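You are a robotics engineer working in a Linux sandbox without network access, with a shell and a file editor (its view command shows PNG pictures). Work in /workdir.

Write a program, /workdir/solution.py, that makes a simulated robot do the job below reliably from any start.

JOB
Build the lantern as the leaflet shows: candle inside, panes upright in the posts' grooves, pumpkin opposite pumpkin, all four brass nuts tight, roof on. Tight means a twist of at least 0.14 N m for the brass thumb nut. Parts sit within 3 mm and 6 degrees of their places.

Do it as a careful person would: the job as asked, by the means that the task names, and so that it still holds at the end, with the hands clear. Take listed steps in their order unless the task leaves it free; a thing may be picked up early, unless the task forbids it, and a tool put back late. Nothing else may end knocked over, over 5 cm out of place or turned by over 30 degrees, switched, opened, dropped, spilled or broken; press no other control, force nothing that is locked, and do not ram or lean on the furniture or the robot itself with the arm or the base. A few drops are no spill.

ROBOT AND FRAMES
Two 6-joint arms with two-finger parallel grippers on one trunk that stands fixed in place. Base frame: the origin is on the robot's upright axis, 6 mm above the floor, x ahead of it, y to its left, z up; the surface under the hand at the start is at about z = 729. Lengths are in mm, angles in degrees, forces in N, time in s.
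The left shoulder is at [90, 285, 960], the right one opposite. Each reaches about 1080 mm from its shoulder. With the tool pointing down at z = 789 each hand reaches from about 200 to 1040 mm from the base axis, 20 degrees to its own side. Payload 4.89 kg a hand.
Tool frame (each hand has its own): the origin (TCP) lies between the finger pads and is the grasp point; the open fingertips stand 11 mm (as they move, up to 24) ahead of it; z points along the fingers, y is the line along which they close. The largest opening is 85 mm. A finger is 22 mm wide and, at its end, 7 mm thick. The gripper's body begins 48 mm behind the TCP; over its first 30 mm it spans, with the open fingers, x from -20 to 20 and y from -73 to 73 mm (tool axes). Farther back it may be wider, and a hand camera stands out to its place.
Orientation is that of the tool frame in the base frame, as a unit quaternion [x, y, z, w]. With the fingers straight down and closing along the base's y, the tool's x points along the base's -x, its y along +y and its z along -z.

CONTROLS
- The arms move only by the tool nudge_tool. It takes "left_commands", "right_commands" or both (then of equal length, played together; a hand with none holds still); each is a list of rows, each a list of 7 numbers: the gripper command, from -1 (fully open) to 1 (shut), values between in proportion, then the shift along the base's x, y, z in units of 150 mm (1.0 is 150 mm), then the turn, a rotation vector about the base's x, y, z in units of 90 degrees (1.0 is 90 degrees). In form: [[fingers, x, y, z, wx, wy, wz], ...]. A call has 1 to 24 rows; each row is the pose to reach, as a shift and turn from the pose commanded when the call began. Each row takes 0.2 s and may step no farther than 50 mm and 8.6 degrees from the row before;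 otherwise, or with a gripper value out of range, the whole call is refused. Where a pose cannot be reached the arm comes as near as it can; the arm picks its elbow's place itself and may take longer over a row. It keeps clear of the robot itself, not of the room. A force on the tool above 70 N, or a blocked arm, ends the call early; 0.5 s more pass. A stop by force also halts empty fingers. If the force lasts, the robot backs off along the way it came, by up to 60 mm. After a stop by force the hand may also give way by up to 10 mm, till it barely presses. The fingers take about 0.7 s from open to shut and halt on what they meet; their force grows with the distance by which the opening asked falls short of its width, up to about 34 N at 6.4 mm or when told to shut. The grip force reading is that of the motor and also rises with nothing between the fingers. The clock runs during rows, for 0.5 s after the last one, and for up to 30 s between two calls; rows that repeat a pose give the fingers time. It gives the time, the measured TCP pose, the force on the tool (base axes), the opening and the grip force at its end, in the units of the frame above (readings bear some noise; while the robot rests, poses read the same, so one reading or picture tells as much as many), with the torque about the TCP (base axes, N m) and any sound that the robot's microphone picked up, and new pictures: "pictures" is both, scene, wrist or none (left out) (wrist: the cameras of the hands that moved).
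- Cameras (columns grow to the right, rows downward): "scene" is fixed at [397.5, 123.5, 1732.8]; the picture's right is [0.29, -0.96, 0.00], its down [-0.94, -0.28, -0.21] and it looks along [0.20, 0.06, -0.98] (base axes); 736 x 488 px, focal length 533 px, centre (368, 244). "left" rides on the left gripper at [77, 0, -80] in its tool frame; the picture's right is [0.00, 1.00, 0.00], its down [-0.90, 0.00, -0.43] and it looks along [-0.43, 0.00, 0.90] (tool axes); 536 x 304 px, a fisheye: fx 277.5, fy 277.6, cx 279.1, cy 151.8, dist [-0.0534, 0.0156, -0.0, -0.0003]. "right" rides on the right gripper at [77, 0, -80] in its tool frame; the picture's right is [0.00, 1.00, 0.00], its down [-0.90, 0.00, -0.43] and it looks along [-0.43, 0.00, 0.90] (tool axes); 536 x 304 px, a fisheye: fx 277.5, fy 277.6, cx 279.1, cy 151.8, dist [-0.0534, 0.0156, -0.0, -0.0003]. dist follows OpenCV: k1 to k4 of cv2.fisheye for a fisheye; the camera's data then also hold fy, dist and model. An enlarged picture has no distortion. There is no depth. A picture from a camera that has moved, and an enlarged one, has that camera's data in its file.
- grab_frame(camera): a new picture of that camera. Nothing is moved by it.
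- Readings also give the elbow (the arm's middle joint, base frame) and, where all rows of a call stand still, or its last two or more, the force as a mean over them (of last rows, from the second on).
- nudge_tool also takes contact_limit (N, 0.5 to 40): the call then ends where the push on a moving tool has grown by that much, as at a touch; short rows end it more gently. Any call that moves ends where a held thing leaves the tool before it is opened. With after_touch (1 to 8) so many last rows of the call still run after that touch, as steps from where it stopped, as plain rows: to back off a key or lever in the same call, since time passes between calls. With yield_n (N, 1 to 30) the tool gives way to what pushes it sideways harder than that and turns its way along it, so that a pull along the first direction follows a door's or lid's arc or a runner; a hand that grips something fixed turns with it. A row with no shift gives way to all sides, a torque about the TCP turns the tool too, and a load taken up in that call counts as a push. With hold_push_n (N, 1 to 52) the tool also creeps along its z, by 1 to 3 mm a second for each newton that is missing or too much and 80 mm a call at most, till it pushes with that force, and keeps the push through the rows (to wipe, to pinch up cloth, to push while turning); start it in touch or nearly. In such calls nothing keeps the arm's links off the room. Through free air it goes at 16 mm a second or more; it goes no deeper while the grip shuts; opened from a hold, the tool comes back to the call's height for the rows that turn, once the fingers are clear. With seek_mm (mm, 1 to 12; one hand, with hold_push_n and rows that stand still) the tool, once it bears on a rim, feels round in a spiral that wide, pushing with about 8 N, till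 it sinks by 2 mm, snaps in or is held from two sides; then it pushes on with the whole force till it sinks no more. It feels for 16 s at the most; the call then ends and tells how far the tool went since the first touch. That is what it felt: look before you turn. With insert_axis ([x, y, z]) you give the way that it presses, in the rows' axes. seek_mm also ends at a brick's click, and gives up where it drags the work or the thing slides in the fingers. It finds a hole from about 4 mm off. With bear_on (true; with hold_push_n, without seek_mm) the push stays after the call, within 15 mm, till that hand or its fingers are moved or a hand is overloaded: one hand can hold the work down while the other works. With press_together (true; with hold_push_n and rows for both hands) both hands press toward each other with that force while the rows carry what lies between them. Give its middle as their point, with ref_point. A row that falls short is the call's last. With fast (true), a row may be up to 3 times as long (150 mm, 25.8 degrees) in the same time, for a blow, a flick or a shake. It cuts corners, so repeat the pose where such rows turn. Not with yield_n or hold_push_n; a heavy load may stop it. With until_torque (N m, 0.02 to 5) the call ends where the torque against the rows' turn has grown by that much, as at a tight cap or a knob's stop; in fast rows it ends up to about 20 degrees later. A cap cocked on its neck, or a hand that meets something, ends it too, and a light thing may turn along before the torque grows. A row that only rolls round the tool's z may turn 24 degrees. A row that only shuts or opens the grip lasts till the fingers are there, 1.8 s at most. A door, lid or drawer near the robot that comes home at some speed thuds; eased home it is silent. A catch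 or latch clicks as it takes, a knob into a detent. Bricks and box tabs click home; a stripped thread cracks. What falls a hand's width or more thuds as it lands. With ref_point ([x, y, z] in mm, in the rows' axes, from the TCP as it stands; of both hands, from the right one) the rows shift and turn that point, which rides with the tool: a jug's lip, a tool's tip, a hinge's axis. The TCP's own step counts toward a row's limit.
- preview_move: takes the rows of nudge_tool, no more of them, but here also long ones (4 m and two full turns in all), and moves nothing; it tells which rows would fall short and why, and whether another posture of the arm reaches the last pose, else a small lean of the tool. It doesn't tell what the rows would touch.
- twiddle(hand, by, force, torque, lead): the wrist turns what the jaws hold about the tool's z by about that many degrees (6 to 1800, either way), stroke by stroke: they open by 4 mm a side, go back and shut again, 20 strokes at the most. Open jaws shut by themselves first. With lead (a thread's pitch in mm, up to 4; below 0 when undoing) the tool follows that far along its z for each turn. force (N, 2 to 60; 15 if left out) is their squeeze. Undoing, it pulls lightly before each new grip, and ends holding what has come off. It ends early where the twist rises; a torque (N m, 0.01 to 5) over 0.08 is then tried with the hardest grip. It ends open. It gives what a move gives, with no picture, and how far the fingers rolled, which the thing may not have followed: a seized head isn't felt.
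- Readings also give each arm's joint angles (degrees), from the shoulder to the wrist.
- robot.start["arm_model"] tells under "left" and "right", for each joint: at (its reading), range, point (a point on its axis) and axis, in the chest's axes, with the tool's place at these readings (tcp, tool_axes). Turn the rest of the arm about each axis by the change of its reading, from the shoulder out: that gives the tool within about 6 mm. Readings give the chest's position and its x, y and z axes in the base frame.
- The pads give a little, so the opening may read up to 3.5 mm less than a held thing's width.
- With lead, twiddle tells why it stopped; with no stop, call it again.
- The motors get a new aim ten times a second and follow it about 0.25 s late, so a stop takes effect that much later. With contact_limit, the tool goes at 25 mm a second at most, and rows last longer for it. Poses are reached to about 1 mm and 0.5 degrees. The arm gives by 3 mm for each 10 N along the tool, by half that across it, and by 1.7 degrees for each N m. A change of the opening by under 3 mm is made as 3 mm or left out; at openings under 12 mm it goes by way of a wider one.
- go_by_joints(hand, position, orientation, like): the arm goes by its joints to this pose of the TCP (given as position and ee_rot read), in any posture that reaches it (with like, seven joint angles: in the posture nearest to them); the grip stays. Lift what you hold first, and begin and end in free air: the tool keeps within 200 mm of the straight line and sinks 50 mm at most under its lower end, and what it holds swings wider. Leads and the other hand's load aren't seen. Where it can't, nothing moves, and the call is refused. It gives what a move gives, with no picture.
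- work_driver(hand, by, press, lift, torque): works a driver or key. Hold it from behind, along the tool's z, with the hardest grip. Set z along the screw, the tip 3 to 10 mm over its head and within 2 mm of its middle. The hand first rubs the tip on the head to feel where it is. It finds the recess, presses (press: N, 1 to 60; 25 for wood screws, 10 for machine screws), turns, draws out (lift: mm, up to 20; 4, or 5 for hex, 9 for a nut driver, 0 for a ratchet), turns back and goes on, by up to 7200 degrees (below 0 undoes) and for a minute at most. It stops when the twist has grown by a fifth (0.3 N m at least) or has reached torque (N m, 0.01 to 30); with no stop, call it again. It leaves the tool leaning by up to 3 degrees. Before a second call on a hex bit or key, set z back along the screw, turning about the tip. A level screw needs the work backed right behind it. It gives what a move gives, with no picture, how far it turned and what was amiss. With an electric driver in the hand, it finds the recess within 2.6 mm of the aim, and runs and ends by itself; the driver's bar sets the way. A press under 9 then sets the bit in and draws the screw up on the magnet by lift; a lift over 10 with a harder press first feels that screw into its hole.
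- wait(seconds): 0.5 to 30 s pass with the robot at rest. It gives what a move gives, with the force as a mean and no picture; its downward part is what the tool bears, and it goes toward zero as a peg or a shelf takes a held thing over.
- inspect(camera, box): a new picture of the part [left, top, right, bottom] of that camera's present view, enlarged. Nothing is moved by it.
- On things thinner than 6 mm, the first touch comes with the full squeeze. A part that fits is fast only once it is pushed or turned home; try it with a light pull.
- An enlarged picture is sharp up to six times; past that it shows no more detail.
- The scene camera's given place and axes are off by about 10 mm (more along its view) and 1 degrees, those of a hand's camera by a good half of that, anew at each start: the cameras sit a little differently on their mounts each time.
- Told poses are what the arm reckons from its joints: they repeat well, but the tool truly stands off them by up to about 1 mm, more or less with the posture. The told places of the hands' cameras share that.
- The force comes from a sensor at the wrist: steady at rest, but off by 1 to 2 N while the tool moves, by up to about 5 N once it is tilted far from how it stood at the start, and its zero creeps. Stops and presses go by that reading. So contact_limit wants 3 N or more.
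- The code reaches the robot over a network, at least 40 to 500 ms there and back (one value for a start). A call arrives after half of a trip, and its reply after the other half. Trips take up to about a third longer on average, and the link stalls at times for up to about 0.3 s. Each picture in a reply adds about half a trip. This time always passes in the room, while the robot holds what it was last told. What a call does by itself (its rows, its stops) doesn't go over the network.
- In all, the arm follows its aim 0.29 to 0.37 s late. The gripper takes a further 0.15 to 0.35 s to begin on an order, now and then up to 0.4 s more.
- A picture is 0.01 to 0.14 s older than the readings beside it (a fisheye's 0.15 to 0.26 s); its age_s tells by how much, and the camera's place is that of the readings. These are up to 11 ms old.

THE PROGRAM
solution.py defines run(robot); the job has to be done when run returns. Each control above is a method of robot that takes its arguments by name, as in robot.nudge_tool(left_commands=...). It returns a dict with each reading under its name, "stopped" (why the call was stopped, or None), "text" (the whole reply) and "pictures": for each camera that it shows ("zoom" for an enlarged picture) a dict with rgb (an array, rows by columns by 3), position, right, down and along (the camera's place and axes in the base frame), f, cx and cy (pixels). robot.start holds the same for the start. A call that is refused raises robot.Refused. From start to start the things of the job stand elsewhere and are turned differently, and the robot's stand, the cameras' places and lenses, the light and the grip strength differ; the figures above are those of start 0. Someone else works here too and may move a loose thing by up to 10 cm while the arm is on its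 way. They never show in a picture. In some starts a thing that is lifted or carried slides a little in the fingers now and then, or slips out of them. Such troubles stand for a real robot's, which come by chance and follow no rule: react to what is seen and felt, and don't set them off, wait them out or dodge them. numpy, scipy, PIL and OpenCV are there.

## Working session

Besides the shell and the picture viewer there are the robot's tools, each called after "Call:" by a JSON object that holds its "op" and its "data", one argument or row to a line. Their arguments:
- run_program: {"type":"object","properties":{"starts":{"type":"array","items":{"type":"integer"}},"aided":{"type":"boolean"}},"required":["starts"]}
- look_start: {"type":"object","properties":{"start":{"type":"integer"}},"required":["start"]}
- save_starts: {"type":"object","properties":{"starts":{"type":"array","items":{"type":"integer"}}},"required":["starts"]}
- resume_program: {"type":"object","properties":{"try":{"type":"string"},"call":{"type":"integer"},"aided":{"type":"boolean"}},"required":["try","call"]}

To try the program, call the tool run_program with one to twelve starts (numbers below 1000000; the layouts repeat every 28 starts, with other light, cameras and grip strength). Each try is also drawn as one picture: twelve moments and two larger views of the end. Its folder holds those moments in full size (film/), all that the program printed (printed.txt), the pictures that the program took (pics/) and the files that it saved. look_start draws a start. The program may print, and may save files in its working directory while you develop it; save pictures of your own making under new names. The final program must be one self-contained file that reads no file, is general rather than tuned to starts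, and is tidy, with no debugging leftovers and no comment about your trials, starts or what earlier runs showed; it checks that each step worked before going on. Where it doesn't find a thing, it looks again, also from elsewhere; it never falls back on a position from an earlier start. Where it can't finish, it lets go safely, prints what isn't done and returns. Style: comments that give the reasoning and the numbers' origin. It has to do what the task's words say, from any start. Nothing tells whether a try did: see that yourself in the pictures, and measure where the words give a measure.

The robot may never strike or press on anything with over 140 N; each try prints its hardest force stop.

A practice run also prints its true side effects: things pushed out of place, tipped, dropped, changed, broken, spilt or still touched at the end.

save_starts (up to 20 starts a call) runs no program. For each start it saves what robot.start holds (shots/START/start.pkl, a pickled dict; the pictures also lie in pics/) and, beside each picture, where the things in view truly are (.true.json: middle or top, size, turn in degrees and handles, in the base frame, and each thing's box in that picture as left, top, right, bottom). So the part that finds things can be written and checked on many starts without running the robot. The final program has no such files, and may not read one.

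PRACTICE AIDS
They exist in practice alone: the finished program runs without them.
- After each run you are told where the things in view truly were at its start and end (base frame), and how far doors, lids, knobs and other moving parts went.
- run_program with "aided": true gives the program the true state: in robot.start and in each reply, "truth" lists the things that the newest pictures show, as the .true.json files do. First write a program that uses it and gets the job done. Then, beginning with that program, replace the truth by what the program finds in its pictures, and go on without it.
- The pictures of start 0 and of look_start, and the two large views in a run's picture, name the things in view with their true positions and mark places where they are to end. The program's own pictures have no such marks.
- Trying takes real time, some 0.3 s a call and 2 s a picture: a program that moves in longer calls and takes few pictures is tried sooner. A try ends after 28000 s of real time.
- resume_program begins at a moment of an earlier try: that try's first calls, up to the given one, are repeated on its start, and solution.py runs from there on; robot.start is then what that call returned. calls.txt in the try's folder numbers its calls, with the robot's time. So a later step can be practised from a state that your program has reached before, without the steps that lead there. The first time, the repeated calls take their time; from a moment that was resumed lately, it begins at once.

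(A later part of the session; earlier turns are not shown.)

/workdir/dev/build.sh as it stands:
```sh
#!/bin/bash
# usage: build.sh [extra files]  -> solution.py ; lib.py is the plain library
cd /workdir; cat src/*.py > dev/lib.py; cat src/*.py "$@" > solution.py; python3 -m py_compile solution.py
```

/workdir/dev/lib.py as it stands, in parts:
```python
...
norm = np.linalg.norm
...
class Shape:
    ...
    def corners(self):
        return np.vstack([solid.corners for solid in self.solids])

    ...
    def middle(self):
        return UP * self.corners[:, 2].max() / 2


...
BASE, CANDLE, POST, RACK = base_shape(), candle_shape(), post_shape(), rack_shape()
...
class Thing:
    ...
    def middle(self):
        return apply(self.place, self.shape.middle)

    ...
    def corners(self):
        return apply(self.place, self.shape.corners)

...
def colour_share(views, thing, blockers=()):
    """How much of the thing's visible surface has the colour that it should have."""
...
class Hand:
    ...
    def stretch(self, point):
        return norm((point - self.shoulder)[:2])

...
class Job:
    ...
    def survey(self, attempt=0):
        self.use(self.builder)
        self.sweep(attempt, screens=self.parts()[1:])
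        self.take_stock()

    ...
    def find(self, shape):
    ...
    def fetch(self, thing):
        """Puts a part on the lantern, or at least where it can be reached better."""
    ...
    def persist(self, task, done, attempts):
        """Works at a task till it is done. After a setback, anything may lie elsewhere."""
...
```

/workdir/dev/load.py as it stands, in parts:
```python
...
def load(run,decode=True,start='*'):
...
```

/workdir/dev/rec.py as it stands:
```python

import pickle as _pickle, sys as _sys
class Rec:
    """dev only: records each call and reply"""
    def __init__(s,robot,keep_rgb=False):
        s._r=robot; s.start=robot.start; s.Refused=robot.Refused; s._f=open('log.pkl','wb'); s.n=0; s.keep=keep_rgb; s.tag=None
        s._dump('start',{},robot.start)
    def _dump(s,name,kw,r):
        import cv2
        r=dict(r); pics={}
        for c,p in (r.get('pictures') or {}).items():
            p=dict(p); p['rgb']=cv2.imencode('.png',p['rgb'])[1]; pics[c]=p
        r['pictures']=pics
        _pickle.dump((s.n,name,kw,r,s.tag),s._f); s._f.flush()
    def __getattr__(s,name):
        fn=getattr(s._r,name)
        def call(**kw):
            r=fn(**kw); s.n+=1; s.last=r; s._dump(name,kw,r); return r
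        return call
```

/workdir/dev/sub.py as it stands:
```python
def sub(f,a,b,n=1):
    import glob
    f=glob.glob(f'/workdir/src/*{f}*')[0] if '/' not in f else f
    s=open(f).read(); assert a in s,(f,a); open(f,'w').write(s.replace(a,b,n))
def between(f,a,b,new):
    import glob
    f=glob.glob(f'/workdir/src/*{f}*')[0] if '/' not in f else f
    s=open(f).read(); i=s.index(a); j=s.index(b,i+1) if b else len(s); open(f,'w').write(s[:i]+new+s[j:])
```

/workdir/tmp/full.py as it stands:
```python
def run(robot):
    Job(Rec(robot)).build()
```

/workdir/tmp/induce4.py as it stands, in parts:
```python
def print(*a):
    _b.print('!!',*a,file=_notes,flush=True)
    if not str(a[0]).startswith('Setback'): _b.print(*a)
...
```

```bash
cd /workdir && cat > tmp/t.py <<'EOF'
import json,glob,numpy as np
R={}
for f in glob.glob('/workdir/shots/*/pics/*scene*.true.json'):
    t=json.load(open(f)); t=t['things'] if isinstance(t,dict) else t; n=int(f.split('/')[3])
    for x in t:
        if x['name']=='lantern base':
            c=np.array(x['centre'][:2]); R[n]=(round(np.linalg.norm(c-(60,420 if c[1]>-700 else -420))),*c.astype(int).tolist())
print(len(R),sorted({(v,k%28) for k,v in R.items()},reverse=True)[:14])
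EOF
python3 tmp/t.py
```

```text
128 [((735, 443, -1047), 24), ((727, 674, 30), 21), ((722, 704, 94), 8), ((715, 478, -160), 6), ((691, 749, 478), 24), ((685, 693, 157), 13), ((680, 695, 177), 19), ((671, 659, 117), 5), ((670, 654, 109), 1), ((664, 697, 231), 7), ((655, 690, 241), 23), ((655, 690, 240), 23), ((637, 666, 223), 10), ((632, 616, 119), 26)]
```

```bash
cd /workdir && cat > tmp/movebase.py <<'EOF'
Job.prepared=lambda self: self.loose and self.builder.stretch(self.lantern.middle) < 700
def run(robot):
    job=Job(Rec(robot)); job.persist(job.prepare, job.prepared, 3); job.fetch(job.find(CANDLE))
    job.survey(1); job.note([(t.shape.name,t.middle.round().tolist()) for t in job.loose])
    job.survey(2); job.note([(t.shape.name,t.middle.round().tolist()) for t in job.loose])
EOF
dev/build.sh dev/rec.py dev/hooks.py tmp/movebase.py
```

```text
(no output)
```

Call:
{"op": "run_program", "data": {
  "starts": [105,118],
  "aided": true
}}

```text
start 105: the program ran to its end; ended at 296 s after 196 calls; force stops 0; side effects: none; picture: runs/039_start105/film.png
truly, at the start (base frame, mm): lantern base middle [674.0, 30.0, 803.0], turned -103.0 degrees; grooved post middle [468.0, 494.0, 786.0], turned -77.0 degrees; grooved post middle [686.0, 438.0, 786.0], turned 28.0 degrees; grooved post middle [533.0, 530.0, 786.0], turned -44.0 degrees; grooved post middle [753.0, 575.0, 786.0], turned -171.0 degrees; pumpkin pane middle [536.0, 375.0, 790.0], turned -65.0 degrees; leaf pane middle [496.0, 356.0, 790.0], turned -65.0 degrees; pumpkin pane middle [576.0, 393.0, 790.0], turned -65.0 degrees; leaf pane middle [616.0, 412.0, 790.0], turned -65.0 degrees; battery candle middle [715.0, 293.0, 771.0], turned 20.0 degrees; lantern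 frame middle [389.0, 127.0, 746.0], turned -144.0 degrees; lantern roof middle [613.0, -96.0, 761.0], turned -90.0 degrees; brass thumb nut middle [477.0, -81.0, 750.0], turned 108.0 degrees; brass thumb nut middle [536.0, -59.0, 750.0], turned -66.0 degrees; brass thumb nut middle [723.0, -145.0, 750.0], turned 171.0 degrees; brass thumb nut middle [801.0, -86.0, 750.0], turned 17.0 degrees
truly, at the end (base frame, mm): lantern base middle [581.0, 211.0, 803.0], turned -90.0 degrees; grooved post middle [468.0, 494.0, 786.0], turned -77.0 degrees; grooved post middle [686.0, 438.0, 786.0], turned 28.0 degrees; grooved post middle [533.0, 530.0, 786.0], turned -44.0 degrees; grooved post middle [753.0, 575.0, 786.0], turned -171.0 degrees; pumpkin pane middle [536.0, 375.0, 790.0], turned -65.0 degrees; leaf pane middle [496.0, 356.0, 790.0], turned -65.0 degrees; pumpkin pane middle [576.0, 393.0, 790.0], turned -65.0 degrees; leaf pane middle [616.0, 412.0, 790.0], turned -65.0 degrees; battery candle middle [676.0, 49.0, 771.0], turned 16.0 degrees; lantern frame middle [389.0, 127.0, 746.0], turned -144.0 degrees; lantern roof middle [613.0, -96.0, 761.0], turned -90.0 degrees; brass thumb nut middle [477.0, -81.0, 750.0], turned 108.0 degrees; brass thumb nut middle [536.0, -59.0, 750.0], turned -66.0 degrees; brass thumb nut middle [723.0, -145.0, 750.0], turned 171.0 degrees; brass thumb nut middle [801.0, -86.0, 750.0], turned 17.0 degrees

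start 118: the program crashed; ended at 154 s after 114 calls; force stops 0; side effects: none; picture: runs/039_start118/film.png
truly, at the start (base frame, mm): lantern base middle [478.0, -160.0, 801.0], turned -166.0 degrees; grooved post middle [661.0, 271.0, 784.0], turned -62.0 degrees; grooved post middle [627.0, 439.0, 784.0], turned -20.0 degrees; grooved post middle [710.0, 305.0, 784.0], turned -110.0 degrees; grooved post middle [582.0, 434.0, 784.0], turned 157.0 degrees; pumpkin pane middle [573.0, 148.0, 788.0], turned -62.0 degrees; leaf pane middle [534.0, 128.0, 788.0], turned -62.0 degrees; pumpkin pane middle [611.0, 169.0, 788.0], turned -62.0 degrees; leaf pane middle [650.0, 190.0, 788.0], turned -62.0 degrees; battery candle middle [597.0, -202.0, 769.0], turned -130.0 degrees; lantern frame middle [448.0, -323.0, 744.0], turned 179.0 degrees; lantern roof middle [685.0, -164.0, 759.0], turned -34.0 degrees; brass thumb nut middle [874.0, -182.0, 748.0], turned 104.0 degrees; brass thumb nut middle [757.0, -251.0, 748.0], turned 111.0 degrees; brass thumb nut middle [722.0, -13.0, 748.0], turned 32.0 degrees; brass thumb nut middle [593.0, -56.0, 748.0], turned -149.0 degrees
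truly, at the end (base frame, mm): lantern base middle [469.0, 6.0, 801.0], turned 180.0 degrees; grooved post middle [661.0, 271.0, 784.0], turned -62.0 degrees; grooved post middle [627.0, 439.0, 784.0], turned -20.0 degrees; grooved post middle [710.0, 305.0, 784.0], turned -110.0 degrees; grooved post middle [582.0, 434.0, 784.0], turned 157.0 degrees; pumpkin pane middle [573.0, 148.0, 788.0], turned -62.0 degrees; leaf pane middle [534.0, 128.0, 788.0], turned -62.0 degrees; pumpkin pane middle [611.0, 169.0, 788.0], turned -62.0 degrees; leaf pane middle [650.0, 190.0, 788.0], turned -62.0 degrees; battery candle middle [576.0, -121.0, 769.0], turned -127.0 degrees; lantern frame middle [448.0, -323.0, 744.0], turned 179.0 degrees; lantern roof middle [685.0, -164.0, 759.0], turned -34.0 degrees; brass thumb nut middle [874.0, -182.0, 748.0], turned 104.0 degrees; brass thumb nut middle [757.0, -251.0, 748.0], turned 111.0 degrees; brass thumb nut middle [722.0, -13.0, 748.0], turned 32.0 degrees; brass thumb nut middle [593.0, -56.0, 748.0], turned -149.0 degrees
Traceback (most recent call last):
  File "solution.py", line 2127, in run
    job=Job(Rec(robot)); job.persist(job.prepare, job.prepared, 3); job.fetch(job.find(CANDLE))
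                                                                    ~~~~~~~~~^^^^^^^^^^^^^^^^^^
  File "solution.py", line 1992, in fetch
    self.pick(thing, grasp)
    ~~~~~~~~~^^^^^^^^^^^^^^
  File "solution.py", line 1706, in pick
    raise Setback(f"the {shape.name} is not as it was seen")
<run_path>.Setback: the candle is not as it was seen
```

```bash
cd /workdir && cut -c1-700 runs/039_start105/notes.txt; cut -c1-700 runs/039_start118/notes.txt
```

```text
25 leaflet 0.54 [786.30 201.80 735.00 0.00 0.00 2.00]
27 lantern? 0.89 [671.30 26.19 745.25 -0.19 0.24 -13.70]
53 calibrated 13 [1.64 -1.97 5.88 -0.35 0.39 -0.44] [673.91 29.87 739.73 0.00 0.00 -13.14]
77 leaflet 0.60 [784.65 210.23 739.73 0.00 0.00 0.00]
77   cost 12.55 [673.91 29.87 781.43 -13.14 -0.00 -0.00 0.00] [580.65 210.23 779.43 0.00 0.00 -0.00 0.00]
80   again 0.86 [0.29 -0.03 0.15 -0.04 -0.01 0.09]
83   gripped 45.90 [0.50 0.30 0.42 0.04 -0.01 -0.05] [0.30 0.60 0.72]
84   low [0.00 0.00] [0.00 0.00] [-93.54 180.42]
87   load [0.39 -0.29 0.01 0.09 0.00 0.06] 0.90 0.85 [-0.02 -0.10 -0.26 -0.03 0.06 -0.04] 45.90
87   foot 0.00 [0.00 0.00 0.00]
90   lowered [0.00 0.00] [0.06 0.03] 2.24 [-0.21 -0.13 -0.06]
118 candle? 0.72 0.75 [715.24 292.75 739.77 0.00 0.00 7.28] 0.00
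124   anyhow 0.81 [714.73 292.72 783.37 50.48 -172.33 -0.17] 179.56
124   cost 24.00 [714.53 292.71 768.40 2.66 0.00 0.00 -0.00] [687.04 51.72 785.76 -0.00 -0.00 -0.00 0.00]
127   again 0.72 [-0.53 -0.24 -0.09 0.01 -0.00 0.27]
130   gripped 37.50 [-0.30 -0.22 -0.09 0.12 -0.00 -0.02] [0.45 0.09 0.22]
134   load [-0.93 0.13 -0.00 -0.01 -0.00 -0.01] 0.57 0.57 [-2.20 -2.14 1.41 -0.73 0.87 0.46] 37.50
134   foot 0.36 [0.02 0.07 -0.00]
139   lowered [0.00 0.00] [-0.38 0.20] -4.68 [-0.06 0.09 0.11]
171 [('rack', [558.0, 385.0, 750.0]), ('candle', [674.0, 49.0, 762.0]), ('post', [754.0, 577.0, 785.0]), ('post', [534.0, 533.0, 785.0]), ('post', [466.0, 497.0, 785.0]), ('post', [686.0, 441.0, 785.0]), ('pumpkin pane', [534.0, 377.0, 789.0]), ('pumpkin pane', [574.0, 397.0, 789.0]), ('leaf pane', [614.0, 417.0, 789.0]), ('leaf pane', [494.0, 361.0, 789.0]), ('frame', [390.0, 129.0, 745.0]), ('nut', [802.0, -87.0, 749.0]), ('nut', [722.0, -143.0, 749.0]), ('nut', [538.0, -59.0, 749.0]), ('nut', [478.0, -79.0, 749.0]), ('roof', [614.0, -95.0, 760.0])]
196 [('rack', [551.0, 380.0, 750.0]), ('candle', [675.0, 48.0, 762.0]), ('post', [535.0, 532.0, 785.0]), ('post', [683.0, 436.0, 785.0]), ('post', [467.0, 492.0, 785.0]), ('post', [755.0, 580.0, 785.0]), ('pumpkin pane', [579.0, 392.0, 789.0]), ('pumpkin pane', [535.0, 376.0, 789.0]), ('leaf pane', [615.0, 412.0, 789.0]), ('leaf pane', [495.0, 356.0, 789.0]), ('frame', [391.0, 124.0, 745.0]), ('nut', [799.0, -88.0, 749.0]), ('nut', [535.0, -60.0, 749.0]), ('nut', [723.0, -148.0, 749.0]), ('nut', [475.0, -84.0, 749.0]), ('roof', [611.0, -96.0, 760.0])]
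25 leaflet 0.59 [782.10 67.00 735.00 0.00 0.00 0.00]
27 lantern? 0.90 [471.87 -156.55 745.11 0.20 0.24 14.25]
47 calibrated 10 [-1.50 0.48 9.34 -0.18 -0.26 0.26] [477.64 -159.67 737.61 0.00 0.00 13.89]
71 leaflet 0.60 [784.75 65.69 737.61 0.00 0.00 -2.00]
71   cost 12.55 [477.64 -159.67 779.32 13.89 0.00 -0.00 0.00] [468.75 5.69 777.32 0.00 0.00 -0.00 0.00]
74   again 0.84 [-0.11 -0.32 -0.07 0.04 0.01 0.02]
77   gripped 43.60 [-0.12 0.34 0.45 0.08 0.03 -0.02] [-0.49 0.04 0.98]
78   low [0.00 0.00] [0.00 0.00] [-8.88 165.73]
81   load [0.02 -0.06 0.01 0.13 0.00 0.15] 0.90 0.85 [-0.15 -0.07 -0.09 -0.06 0.16 -0.02] 43.60
81   foot 0.00 [0.00 0.00 0.00]
83   lowered [0.00 0.00] [-0.37 0.55] 2.12 [-0.13 0.03 -0.03]
111 candle? 0.85 0.78 [597.42 -200.97 737.53 0.00 0.00 -1.84] 0.00
111   cost 0.00
114   again 0.03 [10.82 2.09 0.01 0.03 0.04 -0.00]
```

```bash
cd /workdir && PYTHONPATH=dev python3 -c "
from sub import *
sub('35_','if colour_share(views, guess, blockers) > 0.35:','if guess.corners[:, 2].min() > table - 4 and colour_share(views, guess, blockers) > 0.35:')" && dev/build.sh dev/rec.py dev/hooks.py tmp/full.py && cat dev/digest.py
```

```text
"""digest.py run [start] [-q]: one line per part; -q only lines with something unusual"""
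import sys,glob,re
quiet='-q' in sys.argv; A=[a for a in sys.argv if a!='-q']
for fn in sorted(glob.glob(f'/workdir/runs/{int(A[1]):03d}_start{A[2] if len(A)>2 else "*"}/notes.txt')):
    print('==',fn.split('/')[-2]); line=''; tw=[]
    def flush():
        if not quiet or re.search(r'!!|ANY|TURN|<',line) or line.count(' v')>4: print(line)
    for l in open(fn):
        w=l.replace('[',' ').replace(']',' ').split()
        if l.startswith('!!'): line+=' !!'+l[2:].strip().replace('Setback: ','')[:90]; continue
        if len(w)<2: continue
        k=w[1]
        if k=='checkpoint': flush(); line=w[0]
        elif '?' in l: a,b=l.split('?'); b=b.split(); line+=f' {a.split(None,1)[1].split()[0]}?{b[0][1:]}'+(f'/{b[1][1:]}'+(f't{float(w[-1]):.0f}' if float(w[-1])>1 else '') if '[' not in b[1] else '')
        elif k=='anyhow': line+=f' ANY{w[2][1:]}t{float(w[-1]):.0f}'
        elif k=='again': line+=f' ag{w[2][1:]}({w[3]} {w[4]})' if float(w[2])<.7 or max(abs(float(x)) for x in w[3:5])>1.2 else ''
        elif k=='load': f=[float(x) for x in w[2:]]; line+=f' TURN(q{f[6]}|q{f[7]} {f[11]} {f[12]} {f[13]})' if max(map(abs,f[11:14]))>1.4 and f[7]>f[6] else f' SLID(q{f[6]} {f[0]} {f[2]})' if abs(f[2])>1.4 else f' L{f[6]}' if f[6]<.6 else ''
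        elif k=='slide': line+=f' s({w[2][1:]} {w[3]})' if abs(float(w[3]))>.9 or float(w[2])<.5 else ''
        elif k=='stroke': line+=f' gap{w[2]}' if w[3]=='True' else ''
        elif k=='lantern': line+=f' lan{w[2][1:]}({w[3]} {w[4]} {w[5]})' if float(w[2])<.5 or max(abs(float(x)) for x in w[3:6])>2.5 else ''
        elif k=='lowered': line+=f' v{float(w[6]):.0f}'
        elif k=='sits': f=[float(x) for x in w[2:]]; line+=(f' sits{w[2][1:]}/{w[3]}' if f[0]<.6 or f[1]<.4 else ' ok')+(f'({f[2]} {f[3]} {f[4]})' if max(map(abs,f[2:5]))>2 else '')
        elif k=='twist': f=sorted(float(x) for x in l[l.index('[')+1:l.index(']')].split()); line+=f' tw{f[-1]:.2f}x{len(f)}'; tw.append(f[-1])
        elif k=='calibrated': line+=' cal'+w[2]
        elif k=='leaflet': line+=' leaflet'+w[2][1:]
        elif k=='foot': line+=f' ft{w[3]}' if abs(float(w[3]))>.7 and float(w[2])>.5 else ''
        elif k=='strays': line+=' strays'+'/'.join(x[1:] for x in w[2::4])
        elif k=='DROP': line+=' DROP'+'^'.join(x.split('.')[0] for x in w[2:])
        elif k=='cost':
            f=[float(x) for x in w[2:]]
            if len(f)>1: line+=f' stop{f[0]:.0f}(y{f[4]:.0f} l{(f[5]**2+f[6]**2)**.5:.0f}>l{(f[11]**2+f[12]**2)**.5:.0f})'
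        elif k not in('gripped','guides','socket','low'): line+=' <'+l.split(None,1)[1].strip()[:60]+'>'
    print(line,'twists',*tw)
```

Call:
{"op": "run_program", "data": {
  "starts": [98,99,100,101,102,103,104,105,106,107,136,109]
}}

```text
start 98: the program ran to its end; ended at 1314 s after 682 calls; force stops 0; side effects: none; picture: runs/040_start98/film.png
truly, at the start (base frame, mm): lantern base middle [528.0, 209.0, 803.0], turned -99.0 degrees; grooved post middle [501.0, 325.0, 786.0], turned -63.0 degrees; grooved post middle [509.0, 535.0, 786.0], turned -6.0 degrees; grooved post middle [654.0, 496.0, 786.0], turned -65.0 degrees; grooved post middle [590.0, 489.0, 786.0], turned -178.0 degrees; pumpkin pane middle [602.0, 365.0, 790.0], turned -67.0 degrees; leaf pane middle [561.0, 347.0, 790.0], turned -67.0 degrees; pumpkin pane middle [642.0, 382.0, 790.0], turned -67.0 degrees; leaf pane middle [683.0, 399.0, 790.0], turned -67.0 degrees; battery candle middle [755.0, 64.0, 771.0], turned 49.0 degrees; lantern frame middle [529.0, 7.0, 746.0], turned -35.0 degrees; lantern roof middle [671.0, 42.0, 761.0], turned 65.0 degrees; brass thumb nut middle [774.0, 214.0, 750.0], turned -70.0 degrees; brass thumb nut middle [661.0, 128.0, 750.0], turned -40.0 degrees; brass thumb nut middle [812.0, -30.0, 750.0], turned 134.0 degrees; brass thumb nut middle [727.0, -98.0, 750.0], turned -153.0 degrees
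truly, at the end (base frame, mm): lantern base middle [527.0, 210.0, 803.0], turned -102.0 degrees; grooved post middle [557.0, 163.0, 800.0], turned 79.0 degrees; grooved post middle [479.0, 179.0, 800.0], turned -12.0 degrees; grooved post middle [495.0, 257.0, 800.0], turned -103.0 degrees; grooved post middle [574.0, 240.0, 800.0], turned 168.0 degrees; pumpkin pane middle [535.0, 249.0, 801.0], turned -12.0 degrees; leaf pane middle [487.0, 218.0, 801.0], turned 78.0 degrees; pumpkin pane middle [518.0, 171.0, 801.0], turned -12.0 degrees; leaf pane middle [565.0, 201.0, 801.0], turned 78.0 degrees; battery candle middle [526.0, 210.0, 789.0], turned 29.0 degrees; lantern frame middle [527.0, 209.0, 850.0], turned -12.0 degrees; lantern roof middle [527.0, 210.0, 870.0], turned 78.0 degrees; brass thumb nut middle [574.0, 241.0, 865.0], turned -87.0 degrees; brass thumb nut middle [558.0, 162.0, 865.0], turned -88.0 degrees; brass thumb nut middle [496.0, 257.0, 865.0], turned 93.0 degrees; brass thumb nut middle [479.0, 179.0, 865.0], turned -176.0 degrees
Setback: the candle is not as it was seen.
The lantern is built.

start 99: the program ran to its end; ended at 1294 s after 623 calls; force stops 0; side effects: none; picture: runs/040_start99/film.png
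truly, at the start (base frame, mm): lantern base middle [537.0, 141.0, 803.0], turned -117.0 degrees; grooved post middle [548.0, 441.0, 786.0], turned -89.0 degrees; grooved post middle [582.0, 520.0, 786.0], turned -6.0 degrees; grooved post middle [668.0, 460.0, 786.0], turned -101.0 degrees; grooved post middle [825.0, 491.0, 786.0], turned 172.0 degrees; pumpkin pane middle [649.0, 322.0, 790.0], turned -102.0 degrees; leaf pane middle [606.0, 332.0, 790.0], turned -102.0 degrees; pumpkin pane middle [692.0, 313.0, 790.0], turned -102.0 degrees; leaf pane middle [735.0, 303.0, 790.0], turned -102.0 degrees; battery candle middle [542.0, -173.0, 771.0], turned 11.0 degrees; lantern frame middle [460.0, -18.0, 746.0], turned -106.0 degrees; lantern roof middle [690.0, -34.0, 761.0], turned 111.0 degrees; brass thumb nut middle [692.0, 108.0, 750.0], turned 31.0 degrees; brass thumb nut middle [660.0, -106.0, 750.0], turned 46.0 degrees; brass thumb nut middle [603.0, -15.0, 750.0], turned -34.0 degrees; brass thumb nut middle [645.0, 136.0, 750.0], turned 113.0 degrees
truly, at the end (base frame, mm): lantern base middle [538.0, 137.0, 803.0], turned -118.0 degrees; grooved post middle [483.0, 121.0, 800.0], turned -28.0 degrees; grooved post middle [554.0, 83.0, 800.0], turned 62.0 degrees; grooved post middle [521.0, 191.0, 800.0], turned -118.0 degrees; grooved post middle [592.0, 154.0, 800.0], turned 152.0 degrees; pumpkin pane middle [556.0, 173.0, 801.0], turned 152.0 degrees; leaf pane middle [572.0, 118.0, 801.0], turned -118.0 degrees; pumpkin pane middle [519.0, 102.0, 801.0], turned 152.0 degrees; leaf pane middle [502.0, 155.0, 801.0], turned -119.0 degrees; battery candle middle [537.0, 137.0, 789.0], turned -17.0 degrees; lantern frame middle [538.0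, 137.0, 850.0], turned -118.0 degrees; lantern roof middle [538.0, 137.0, 870.0], turned 62.0 degrees; brass thumb nut middle [592.0, 154.0, 865.0], turned -16.0 degrees; brass thumb nut middle [554.0, 83.0, 865.0], turned 29.0 degrees; brass thumb nut middle [522.0, 192.0, 865.0], turned -15.0 degrees; brass thumb nut middle [484.0, 121.0, 865.0], turned 119.0 degrees
Setback: the roof is not where it was looked for.
The lantern is built.

start 100: the program ran to its end; ended at 1875 s after 927 calls; force stops 0; side effects: none; picture: runs/040_start100/film.png
truly, at the start (base frame, mm): lantern base middle [474.0, 265.0, 800.0], turned 138.0 degrees; grooved post middle [483.0, 433.0, 783.0], turned -78.0 degrees; grooved post middle [486.0, 492.0, 783.0], turned -4.0 degrees; grooved post middle [687.0, 480.0, 783.0], turned -70.0 degrees; grooved post middle [575.0, 609.0, 783.0], turned 171.0 degrees; pumpkin pane middle [627.0, 404.0, 787.0], turned -86.0 degrees; leaf pane middle [584.0, 401.0, 787.0], turned -86.0 degrees; pumpkin pane middle [671.0, 406.0, 787.0], turned -86.0 degrees; leaf pane middle [715.0, 409.0, 787.0], turned -86.0 degrees; battery candle middle [501.0, 97.0, 768.0], turned 82.0 degrees; lantern frame middle [654.0, 263.0, 743.0], turned 97.0 degrees; lantern roof middle [614.0, 40.0, 758.0], turned -6.0 degrees; brass thumb nut middle [642.0, 130.0, 747.0], turned -104.0 degrees; brass thumb nut middle [453.0, 5.0, 747.0], turned 147.0 degrees; brass thumb nut middle [745.0, -117.0, 747.0], turned 27.0 degrees; brass thumb nut middle [704.0, 48.0, 747.0], turned -138.0 degrees
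truly, at the end (base frame, mm): lantern base middle [478.0, 266.0, 800.0], turned 134.0 degrees; grooved post middle [479.0, 323.0, 797.0], turned -136.0 degrees; grooved post middle [421.0, 267.0, 797.0], turned -46.0 degrees; grooved post middle [477.0, 209.0, 797.0], turned 44.0 degrees; grooved post middle [534.0, 266.0, 797.0], turned 134.0 degrees; pumpkin pane middle [449.0, 239.0, 798.0], turned -46.0 degrees; leaf pane middle [505.0, 237.0, 798.0], turned 45.0 degrees; leaf pane middle [450.0, 295.0, 798.0], turned 44.0 degrees; lantern frame middle [478.0, 266.0, 847.0], turned 44.0 degrees; lantern roof middle [479.0, 266.0, 867.0], turned -46.0 degrees; brass thumb nut middle [421.0, 267.0, 862.0], turned 57.0 degrees; brass thumb nut middle [479.0, 323.0, 862.0], turned 147.0 degrees; brass thumb nut middle [534.0, 265.0, 862.0], turned 13.0 degrees; brass thumb nut middle [477.0, 210.0, 862.0], turned -165.0 degrees
Setback: the candle is not as it was seen.
Setback: the left hand did not arrive: stopped in row 5 (left hand): the held thing left the tool; the commanded pose is now the measured one.
Setback: the left hand did not arrive: stopped in row 5 (left hand): the held thing left the tool; the commanded pose is now the measured one.
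Setback: the left hand did not arrive: stopped in row 5 (left hand): the held thing left the tool; the commanded pose is now the measured one.
Setback: the left hand did not arrive: stopped in row 5 (left hand): the held thing left the tool; the commanded pose is now the measured one.
The lantern is built.

start 101: the program ran to its end; ended at 1266 s after 613 calls; force stops 0; side effects: none; picture: runs/040_start101/film.png
truly, at the start (base frame, mm): lantern base middle [560.0, 151.0, 800.0], turned -148.0 degrees; grooved post middle [540.0, 448.0, 783.0], turned -74.0 degrees; grooved post middle [501.0, 526.0, 783.0], turned 45.0 degrees; grooved post middle [582.0, 462.0, 783.0], turned -101.0 degrees; grooved post middle [640.0, 464.0, 783.0], turned 177.0 degrees; pumpkin pane middle [553.0, 297.0, 787.0], turned -90.0 degrees; leaf pane middle [509.0, 297.0, 787.0], turned -90.0 degrees; pumpkin pane middle [597.0, 298.0, 787.0], turned -90.0 degrees; leaf pane middle [641.0, 298.0, 787.0], turned -90.0 degrees; battery candle middle [716.0, 294.0, 768.0], turned 167.0 degrees; lantern frame middle [431.0, -85.0, 743.0], turned 32.0 degrees; lantern roof middle [801.0, -95.0, 758.0], turned -48.0 degrees; brass thumb nut middle [722.0, 120.0, 747.0], turned -112.0 degrees; brass thumb nut middle [709.0, -146.0, 747.0], turned -41.0 degrees; brass thumb nut middle [656.0, -68.0, 747.0], turned 0.0 degrees; brass thumb nut middle [593.0, 15.0, 747.0], turned -123.0 degrees
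truly, at the end (base frame, mm): lantern base middle [560.0, 150.0, 800.0], turned -148.0 degrees; grooved post middle [615.0, 138.0, 797.0], turned 121.0 degrees; grooved post middle [547.0, 95.0, 797.0], turned 32.0 degrees; grooved post middle [504.0, 163.0, 797.0], turned -58.0 degrees; grooved post middle [572.0, 205.0, 797.0], turned -148.0 degrees; pumpkin pane middle [538.0, 184.0, 798.0], turned 32.0 degrees; leaf pane middle [593.0, 172.0, 798.0], turned -57.0 degrees; pumpkin pane middle [580.0, 117.0, 798.0], turned 33.0 degrees; leaf pane middle [525.0, 129.0, 798.0], turned -57.0 degrees; lantern frame middle [560.0, 150.0, 847.0], turned 32.0 degrees; lantern roof middle [560.0, 150.0, 867.0], turned -58.0 degrees; brass thumb nut middle [547.0, 95.0, 862.0], turned -87.0 degrees; brass thumb nut middle [615.0, 138.0, 862.0], turned -43.0 degrees; brass thumb nut middle [572.0, 205.0, 862.0], turned -44.0 degrees; brass thumb nut middle [504.0, 163.0, 862.0], turned -132.0 degrees; tail feather middle [592.0, -408.0, 791.0], turned -89.0 degrees
Setback: the nut is not as it was seen.
The lantern is built.

start 102: the program ran to its end; ended at 1268 s after 658 calls; force stops 0; side effects: none; picture: runs/040_start102/film.png
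truly, at the start (base frame, mm): lantern base middle [576.0, 216.0, 789.0], turned 114.0 degrees; grooved post middle [498.0, 425.0, 772.0], turned -82.0 degrees; grooved post middle [698.0, 577.0, 772.0], turned 19.0 degrees; grooved post middle [727.0, 466.0, 772.0], turned -86.0 degrees; grooved post middle [618.0, 611.0, 772.0], turned 146.0 degrees; pumpkin pane middle [617.0, 361.0, 776.0], turned -86.0 degrees; leaf pane middle [573.0, 358.0, 776.0], turned -86.0 degrees; pumpkin pane middle [660.0, 363.0, 776.0], turned -86.0 degrees; leaf pane middle [704.0, 366.0, 776.0], turned -86.0 degrees; battery candle middle [703.0, 183.0, 757.0], turned -144.0 degrees; lantern frame middle [602.0, -23.0, 732.0], turned 1.0 degrees; lantern roof middle [721.0, 7.0, 747.0], turned -168.0 degrees; brass thumb nut middle [772.0, -122.0, 736.0], turned 122.0 degrees; brass thumb nut middle [585.0, -115.0, 736.0], turned -131.0 degrees; brass thumb nut middle [479.0, -127.0, 736.0], turned -108.0 degrees; brass thumb nut middle [466.0, 0.0, 736.0], turned 38.0 degrees
truly, at the end (base frame, mm): lantern base middle [576.0, 216.0, 789.0], turned 114.0 degrees; grooved post middle [523.0, 237.0, 786.0], turned -65.0 degrees; grooved post middle [555.0, 163.0, 786.0], turned 23.0 degrees; grooved post middle [596.0, 269.0, 786.0], turned -156.0 degrees; grooved post middle [629.0, 195.0, 786.0], turned 114.0 degrees; pumpkin pane middle [592.0, 179.0, 787.0], turned 24.0 degrees; leaf pane middle [540.0, 200.0, 787.0], turned -66.0 degrees; pumpkin pane middle [559.0, 252.0, 787.0], turned 24.0 degrees; leaf pane middle [613.0, 232.0, 787.0], turned -66.0 degrees; battery candle middle [575.0, 216.0, 775.0], turned -102.0 degrees; lantern frame middle [576.0, 216.0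, 836.0], turned 24.0 degrees; lantern roof middle [576.0, 216.0, 856.0], turned -156.0 degrees; brass thumb nut middle [555.0, 163.0, 851.0], turned 130.0 degrees; brass thumb nut middle [596.0, 269.0, 851.0], turned -95.0 degrees; brass thumb nut middle [629.0, 196.0, 851.0], turned -141.0 degrees; brass thumb nut middle [523.0, 236.0, 851.0], turned -6.0 degrees
Setback: the candle is not as it was seen.
The lantern is built.

start 103: the program ran to its end; ended at 1179 s after 516 calls; force stops 0; side effects: none; picture: runs/040_start103/film.png
truly, at the start (base frame, mm): lantern base middle [695.0, 177.0, 791.0], turned -12.0 degrees; grooved post middle [620.0, 462.0, 774.0], turned -100.0 degrees; grooved post middle [579.0, 400.0, 774.0], turned -4.0 degrees; grooved post middle [562.0, 329.0, 774.0], turned -54.0 degrees; grooved post middle [803.0, 487.0, 774.0], turned -169.0 degrees; pumpkin pane middle [672.0, 375.0, 778.0], turned -87.0 degrees; leaf pane middle [628.0, 372.0, 778.0], turned -87.0 degrees; pumpkin pane middle [716.0, 377.0, 778.0], turned -87.0 degrees; leaf pane middle [760.0, 379.0, 778.0], turned -87.0 degrees; battery candle middle [777.0, -76.0, 760.0], turned -107.0 degrees; lantern frame middle [614.0, -29.0, 734.0], turned -78.0 degrees; lantern roof middle [751.0, 41.0, 750.0], turned 26.0 degrees; brass thumb nut middle [485.0, 181.0, 739.0], turned -54.0 degrees; brass thumb nut middle [723.0, -72.0, 739.0], turned 173.0 degrees; brass thumb nut middle [473.0, 52.0, 739.0], turned 112.0 degrees; brass thumb nut middle [566.0, -162.0, 739.0], turned 98.0 degrees
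truly, at the end (base frame, mm): lantern base middle [694.0, 176.0, 791.0], turned -13.0 degrees; grooved post middle [664.0, 224.0, 789.0], turned -104.0 degrees; grooved post middle [724.0, 128.0, 789.0], turned 76.0 degrees; grooved post middle [646.0, 147.0, 789.0], turned -13.0 degrees; grooved post middle [742.0, 206.0, 789.0], turned 166.0 degrees; pumpkin pane middle [703.0, 215.0, 790.0], turned -13.0 degrees; leaf pane middle [655.0, 185.0, 790.0], turned 77.0 degrees; pumpkin pane middle [685.0, 137.0, 790.0], turned -13.0 degrees; leaf pane middle [733.0, 167.0, 790.0], turned 77.0 degrees; battery candle middle [694.0, 176.0, 777.0], turned -122.0 degrees; lantern frame middle [695.0, 176.0, 839.0], turned -104.0 degrees; lantern roof middle [695.0, 176.0, 858.0], turned 76.0 degrees; brass thumb nut middle [724.0, 128.0, 853.0], turned -87.0 degrees; brass thumb nut middle [646.0, 147.0, 853.0], turned 135.0 degrees; brass thumb nut middle [665.0, 225.0, 853.0], turned 89.0 degrees; brass thumb nut middle [743.0, 206.0, 853.0], turned 48.0 degrees
The lantern is built.

start 104: the program ran to its end; ended at 1568 s after 763 calls; force stops 0; side effects: none; picture: runs/040_start104/film.png
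truly, at the start (base frame, mm): lantern base middle [657.0, 218.0, 789.0], turned -169.0 degrees; grooved post middle [618.0, 494.0, 772.0], turned -66.0 degrees; grooved post middle [452.0, 557.0, 772.0], turned -22.0 degrees; grooved post middle [713.0, 491.0, 772.0], turned -76.0 degrees; grooved post middle [740.0, 563.0, 772.0], turned -163.0 degrees; pumpkin pane middle [581.0, 377.0, 776.0], turned -74.0 degrees; leaf pane middle [539.0, 365.0, 776.0], turned -74.0 degrees; pumpkin pane middle [623.0, 389.0, 776.0], turned -74.0 degrees; leaf pane middle [665.0, 401.0, 776.0], turned -74.0 degrees; battery candle middle [434.0, 197.0, 757.0], turned 169.0 degrees; lantern frame middle [604.0, 44.0, 732.0], turned -88.0 degrees; lantern roof middle [750.0, 5.0, 747.0], turned 67.0 degrees; brass thumb nut middle [855.0, -60.0, 736.0], turned -127.0 degrees; brass thumb nut middle [471.0, -113.0, 736.0], turned 131.0 degrees; brass thumb nut middle [460.0, -1.0, 736.0], turned -38.0 degrees; brass thumb nut middle [540.0, 152.0, 736.0], turned 97.0 degrees
truly, at the end (base frame, mm): lantern base middle [654.0, 215.0, 789.0], turned -171.0 degrees; grooved post middle [608.0, 249.0, 786.0], turned -81.0 degrees; grooved post middle [621.0, 170.0, 786.0], turned 9.0 degrees; grooved post middle [700.0, 182.0, 786.0], turned 100.0 degrees; pumpkin pane middle [660.0, 175.0, 787.0], turned 9.0 degrees; leaf pane middle [614.0, 209.0, 787.0], turned -81.0 degrees; pumpkin pane middle [647.0, 255.0, 787.0], turned 9.0 degrees; lantern frame middle [653.0, 216.0, 836.0], turned -81.0 degrees; lantern roof middle [653.0, 215.0, 856.0], turned 99.0 degrees; brass thumb nut middle [608.0, 249.0, 851.0], turned -108.0 degrees; brass thumb nut middle [621.0, 170.0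, 851.0], turned 160.0 degrees; brass thumb nut middle [687.0, 261.0, 851.0], turned -23.0 degrees; brass thumb nut middle [700.0, 182.0, 851.0], turned 110.0 degrees; pane holder middle [601.0, 383.0, 738.0], turned -73.0 degrees
Setback: the left hand did not arrive: stopped in row 5 (left hand): the held thing left the tool; the commanded pose is now the measured one.
Setback: the roof is not as it was seen.
The lantern is built.

start 105: the program ran to its end; ended at 1591 s after 815 calls; force stops 0; side effects: none; picture: runs/040_start105/film.png
truly, at the start (base frame, mm): lantern base middle [674.0, 30.0, 803.0], turned -103.0 degrees; grooved post middle [468.0, 494.0, 786.0], turned -77.0 degrees; grooved post middle [686.0, 438.0, 786.0], turned 28.0 degrees; grooved post middle [533.0, 530.0, 786.0], turned -44.0 degrees; grooved post middle [753.0, 575.0, 786.0], turned -171.0 degrees; pumpkin pane middle [536.0, 375.0, 790.0], turned -65.0 degrees; leaf pane middle [496.0, 356.0, 790.0], turned -65.0 degrees; pumpkin pane middle [576.0, 393.0, 790.0], turned -65.0 degrees; leaf pane middle [616.0, 412.0, 790.0], turned -65.0 degrees; battery candle middle [715.0, 293.0, 771.0], turned 20.0 degrees; lantern frame middle [389.0, 127.0, 746.0], turned -144.0 degrees; lantern roof middle [613.0, -96.0, 761.0], turned -90.0 degrees; brass thumb nut middle [477.0, -81.0, 750.0], turned 108.0 degrees; brass thumb nut middle [536.0, -59.0, 750.0], turned -66.0 degrees; brass thumb nut middle [723.0, -145.0, 750.0], turned 171.0 degrees; brass thumb nut middle [801.0, -86.0, 750.0], turned 17.0 degrees
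truly, at the end (base frame, mm): lantern base middle [674.0, 28.0, 803.0], turned -105.0 degrees; grooved post middle [646.0, 76.0, 800.0], turned -105.0 degrees; grooved post middle [703.0, -22.0, 800.0], turned 75.0 degrees; grooved post middle [625.0, 0.0, 800.0], turned -15.0 degrees; grooved post middle [723.0, 56.0, 800.0], turned 164.0 degrees; pumpkin pane middle [684.0, 66.0, 801.0], turned -15.0 degrees; leaf pane middle [712.0, 16.0, 801.0], turned 76.0 degrees; pumpkin pane middle [664.0, -11.0, 801.0], turned -15.0 degrees; leaf pane middle [635.0, 38.0, 801.0], turned -105.0 degrees; battery candle middle [674.0, 28.0, 789.0], turned 4.0 degrees; lantern frame middle [675.0, 27.0, 850.0], turned 165.0 degrees; lantern roof middle [674.0, 27.0, 870.0], turned -105.0 degrees; brass thumb nut middle [703.0, -21.0, 865.0], turned 29.0 degrees; brass thumb nut middle [646.0, 76.0, 865.0], turned -94.0 degrees; brass thumb nut middle [723.0, 56.0, 865.0], turned 89.0 degrees; brass thumb nut middle [625.0, -1.0, 865.0], turned 3.0 degrees
Setback: the left hand did not arrive: stopped in row 4 (left hand): the held thing left the tool; the commanded pose is now the measured one.
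Setback: the left hand did not arrive: stopped in row 5 (left hand): the held thing left the tool; the commanded pose is now the measured one.
Setback: the frame is not as it was seen.
The lantern is built.

start 106: the program ran to its end; ended at 1599 s after 827 calls; force stops 0; side effects: none; picture: runs/040_start106/film.png
truly, at the start (base frame, mm): lantern base middle [567.0, 238.0, 793.0], turned 14.0 degrees; grooved post middle [560.0, 469.0, 775.0], turned -83.0 degrees; grooved post middle [518.0, 566.0, 775.0], turned 14.0 degrees; grooved post middle [682.0, 514.0, 775.0], turned -70.0 degrees; grooved post middle [691.0, 473.0, 775.0], turned -155.0 degrees; pumpkin pane middle [571.0, 386.0, 779.0], turned -84.0 degrees; leaf pane middle [527.0, 382.0, 779.0], turned -84.0 degrees; pumpkin pane middle [615.0, 391.0, 779.0], turned -84.0 degrees; leaf pane middle [659.0, 395.0, 779.0], turned -84.0 degrees; battery candle middle [749.0, 109.0, 761.0], turned -150.0 degrees; lantern frame middle [450.0, 28.0, 735.0], turned -32.0 degrees; lantern roof middle [658.0, 96.0, 751.0], turned 76.0 degrees; brass thumb nut middle [614.0, -23.0, 740.0], turned 70.0 degrees; brass thumb nut middle [564.0, -131.0, 740.0], turned 11.0 degrees; brass thumb nut middle [679.0, -118.0, 740.0], turned -117.0 degrees; brass thumb nut middle [661.0, 3.0, 740.0], turned 130.0 degrees
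truly, at the end (base frame, mm): lantern base middle [567.0, 236.0, 793.0], turned 13.0 degrees; grooved post middle [596.0, 285.0, 790.0], turned -167.0 degrees; grooved post middle [519.0, 266.0, 790.0], turned 13.0 degrees; grooved post middle [537.0, 189.0, 790.0], turned 13.0 degrees; grooved post middle [615.0, 207.0, 790.0], turned 103.0 degrees; pumpkin pane middle [558.0, 275.0, 791.0], turned 13.0 degrees; leaf pane middle [528.0, 228.0, 791.0], turned -77.0 degrees; pumpkin pane middle [575.0, 197.0, 791.0], turned 13.0 degrees; leaf pane middle [606.0, 246.0, 791.0], turned -77.0 degrees; battery candle middle [566.0, 236.0, 778.0], turned -138.0 degrees; lantern frame middle [567.0, 236.0, 840.0], turned 13.0 degrees; lantern roof middle [567.0, 236.0, 859.0], turned 103.0 degrees; brass thumb nut middle [537.0, 188.0, 854.0], turned 71.0 degrees; brass thumb nut middle [615.0, 206.0, 854.0], turned 28.0 degrees; brass thumb nut middle [597.0, 284.0, 854.0], turned -108.0 degrees; brass thumb nut middle [519.0, 266.0, 854.0], turned 119.0 degrees
Setback: the left hand did not arrive: stopped in row 13 (left hand): the held thing left the tool; the commanded pose is now the measured one.
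Setback: the left hand did not arrive: stopped in row 19 (left hand): the held thing left the tool; the commanded pose is now the measured one.
Setback: the left hand did not arrive: stopped in row 5 (left hand): the held thing left the tool; the commanded pose is now the measured one.
Setback: the jaws read 0.0 mm, which is not the leaf pane.
Setback: the leaf pane is not as it was seen.
The lantern is built.

start 107: the program ran to its end; ended at 1719 s after 764 calls; force stops 0; side effects: none; picture: runs/040_start107/film.png
truly, at the start (base frame, mm): lantern base middle [690.0, 240.0, 800.0], turned 103.0 degrees; grooved post middle [501.0, 424.0, 783.0], turned -62.0 degrees; grooved post middle [481.0, 522.0, 783.0], turned 24.0 degrees; grooved post middle [656.0, 506.0, 783.0], turned -95.0 degrees; grooved post middle [801.0, 552.0, 783.0], turned -149.0 degrees; pumpkin pane middle [617.0, 393.0, 787.0], turned -96.0 degrees; leaf pane middle [573.0, 397.0, 787.0], turned -96.0 degrees; pumpkin pane middle [661.0, 388.0, 787.0], turned -96.0 degrees; leaf pane middle [704.0, 384.0, 787.0], turned -96.0 degrees; battery candle middle [737.0, 72.0, 769.0], turned 177.0 degrees; lantern frame middle [636.0, 26.0, 743.0], turned 175.0 degrees; lantern roof middle [473.0, -7.0, 759.0], turned 43.0 degrees; brass thumb nut middle [569.0, 225.0, 748.0], turned -122.0 degrees; brass thumb nut middle [809.0, 23.0, 748.0], turned -107.0 degrees; brass thumb nut middle [498.0, 194.0, 748.0], turned -126.0 degrees; brass thumb nut middle [821.0, -103.0, 748.0], turned -98.0 degrees
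truly, at the end (base frame, mm): lantern base middle [685.0, 211.0, 800.0], turned 84.0 degrees; grooved post middle [721.0, 167.0, 798.0], turned 84.0 degrees; grooved post middle [642.0, 175.0, 798.0], turned -6.0 degrees; grooved post middle [649.0, 254.0, 798.0], turned -95.0 degrees; grooved post middle [729.0, 247.0, 798.0], turned 175.0 degrees; pumpkin pane middle [682.0, 171.0, 799.0], turned 175.0 degrees; leaf pane middle [725.0, 207.0, 799.0], turned -96.0 degrees; pumpkin pane middle [689.0, 251.0, 799.0], turned 175.0 degrees; leaf pane middle [646.0, 215.0, 799.0], turned -96.0 degrees; battery candle middle [686.0, 212.0, 786.0], turned 175.0 degrees; lantern frame middle [685.0, 211.0, 848.0], turned 175.0 degrees; lantern roof middle [685.0, 211.0, 867.0], turned 85.0 degrees; brass thumb nut middle [729.0, 247.0, 862.0], turned -125.0 degrees; brass thumb nut middle [641.0, 175.0, 862.0], turned -124.0 degrees; brass thumb nut middle [649.0, 255.0, 862.0], turned -125.0 degrees; brass thumb nut middle [721.0, 167.0, 862.0], turned -125.0 degrees
Setback: the left hand did not arrive: stopped in row 12 (left hand): the held thing left the tool; the commanded pose is now the measured one.
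Setback: the left hand did not arrive: stopped in row 5 (left hand): the held thing left the tool; the commanded pose is now the measured one.
The lantern is built.

start 136: the program ran to its end; ended at 1342 s after 670 calls; force stops 0; side effects: none; picture: runs/040_start136/film.png
truly, at the start (base frame, mm): lantern base middle [443.0, -1047.0, 788.0], turned -5.0 degrees; grooved post middle [691.0, -1081.0, 771.0], turned -171.0 degrees; grooved post middle [763.0, -1069.0, 771.0], turned -76.0 degrees; grooved post middle [568.0, -1217.0, 771.0], turned -157.0 degrees; grooved post middle [695.0, -1178.0, 771.0], turned 75.0 degrees; pumpkin pane middle [575.0, -1057.0, 775.0], turned 171.0 degrees; leaf pane middle [582.0, -1014.0, 775.0], turned 171.0 degrees; pumpkin pane middle [567.0, -1100.0, 775.0], turned 171.0 degrees; leaf pane middle [560.0, -1144.0, 775.0], turned 171.0 degrees; battery candle middle [236.0, -1136.0, 756.0], turned 4.0 degrees; lantern frame middle [229.0, -960.0, 731.0], turned 173.0 degrees; lantern roof middle [43.0, -913.0, 746.0], turned 165.0 degrees; brass thumb nut middle [59.0, -1186.0, 735.0], turned 69.0 degrees; brass thumb nut middle [106.0, -931.0, 735.0], turned -28.0 degrees; brass thumb nut middle [113.0, -1111.0, 735.0], turned 26.0 degrees; brass thumb nut middle [448.0, -1193.0, 735.0], turned -102.0 degrees
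truly, at the end (base frame, mm): lantern base middle [444.0, -1046.0, 788.0], turned -7.0 degrees; grooved post middle [400.0, -1081.0, 785.0], turned -7.0 degrees; grooved post middle [410.0, -1001.0, 785.0], turned -97.0 degrees; grooved post middle [488.0, -1011.0, 785.0], turned 173.0 degrees; pumpkin pane middle [405.0, -1041.0, 786.0], turned 83.0 degrees; leaf pane middle [449.0, -1006.0, 786.0], turned 173.0 degrees; lantern frame middle [444.0, -1046.0, 835.0], turned 173.0 degrees; lantern roof middle [444.0, -1046.0, 855.0], turned 173.0 degrees; brass thumb nut middle [409.0, -1002.0, 850.0], turned 53.0 degrees; brass thumb nut middle [479.0, -1091.0, 850.0], turned 53.0 degrees; brass thumb nut middle [400.0, -1081.0, 850.0], turned 7.0 degrees; brass thumb nut middle [489.0, -1011.0, 850.0], turned -174.0 degrees; tail feather middle [-93.0, -970.0, 779.0], turned 173.0 degrees
The lantern is built.

start 109: the program ran to its end; ended at 1145 s after 572 calls; force stops 0; side effects: none; picture: runs/040_start109/film.png
truly, at the start (base frame, mm): lantern base middle [587.0, 190.0, 796.0], turned -51.0 degrees; grooved post middle [557.0, 476.0, 779.0], turned -83.0 degrees; grooved post middle [498.0, 528.0, 779.0], turned -16.0 degrees; grooved post middle [753.0, 521.0, 779.0], turned -99.0 degrees; grooved post middle [742.0, 565.0, 779.0], turned 168.0 degrees; pumpkin pane middle [626.0, 370.0, 783.0], turned -90.0 degrees; leaf pane middle [582.0, 370.0, 783.0], turned -90.0 degrees; pumpkin pane middle [670.0, 370.0, 783.0], turned -90.0 degrees; leaf pane middle [714.0, 370.0, 783.0], turned -90.0 degrees; battery candle middle [554.0, -183.0, 764.0], turned -7.0 degrees; lantern frame middle [528.0, -48.0, 739.0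], turned 82.0 degrees; lantern roof middle [739.0, 219.0, 754.0], turned 22.0 degrees; brass thumb nut middle [651.0, -118.0, 743.0], turned -97.0 degrees; brass thumb nut middle [629.0, 37.0, 743.0], turned 9.0 degrees; brass thumb nut middle [679.0, -54.0, 743.0], turned 104.0 degrees; brass thumb nut middle [750.0, -35.0, 743.0], turned 81.0 degrees
truly, at the end (base frame, mm): lantern base middle [587.0, 191.0, 796.0], turned -53.0 degrees; grooved post middle [531.0, 199.0, 793.0], turned -53.0 degrees; grooved post middle [579.0, 135.0, 793.0], turned 37.0 degrees; grooved post middle [595.0, 247.0, 793.0], turned -143.0 degrees; grooved post middle [643.0, 184.0, 793.0], turned 127.0 degrees; pumpkin pane middle [562.0, 222.0, 794.0], turned -143.0 degrees; leaf pane middle [618.0, 215.0, 794.0], turned 127.0 degrees; pumpkin pane middle [610.0, 159.0, 794.0], turned -143.0 degrees; leaf pane middle [554.0, 167.0, 794.0], turned 127.0 degrees; battery candle middle [587.0, 191.0, 782.0], turned 99.0 degrees; lantern frame middle [586.0, 191.0, 843.0], turned 127.0 degrees; lantern roof middle [587.0, 191.0, 863.0], turned 37.0 degrees; brass thumb nut middle [579.0, 135.0, 858.0], turned -127.0 degrees; brass thumb nut middle [643.0, 183.0, 858.0], turned 7.0 degrees; brass thumb nut middle [531.0, 199.0, 858.0], turned 93.0 degrees; brass thumb nut middle [595.0, 247.0, 858.0], turned 52.0 degrees
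Setback: the frame is not as it was seen.
The lantern is built.
```

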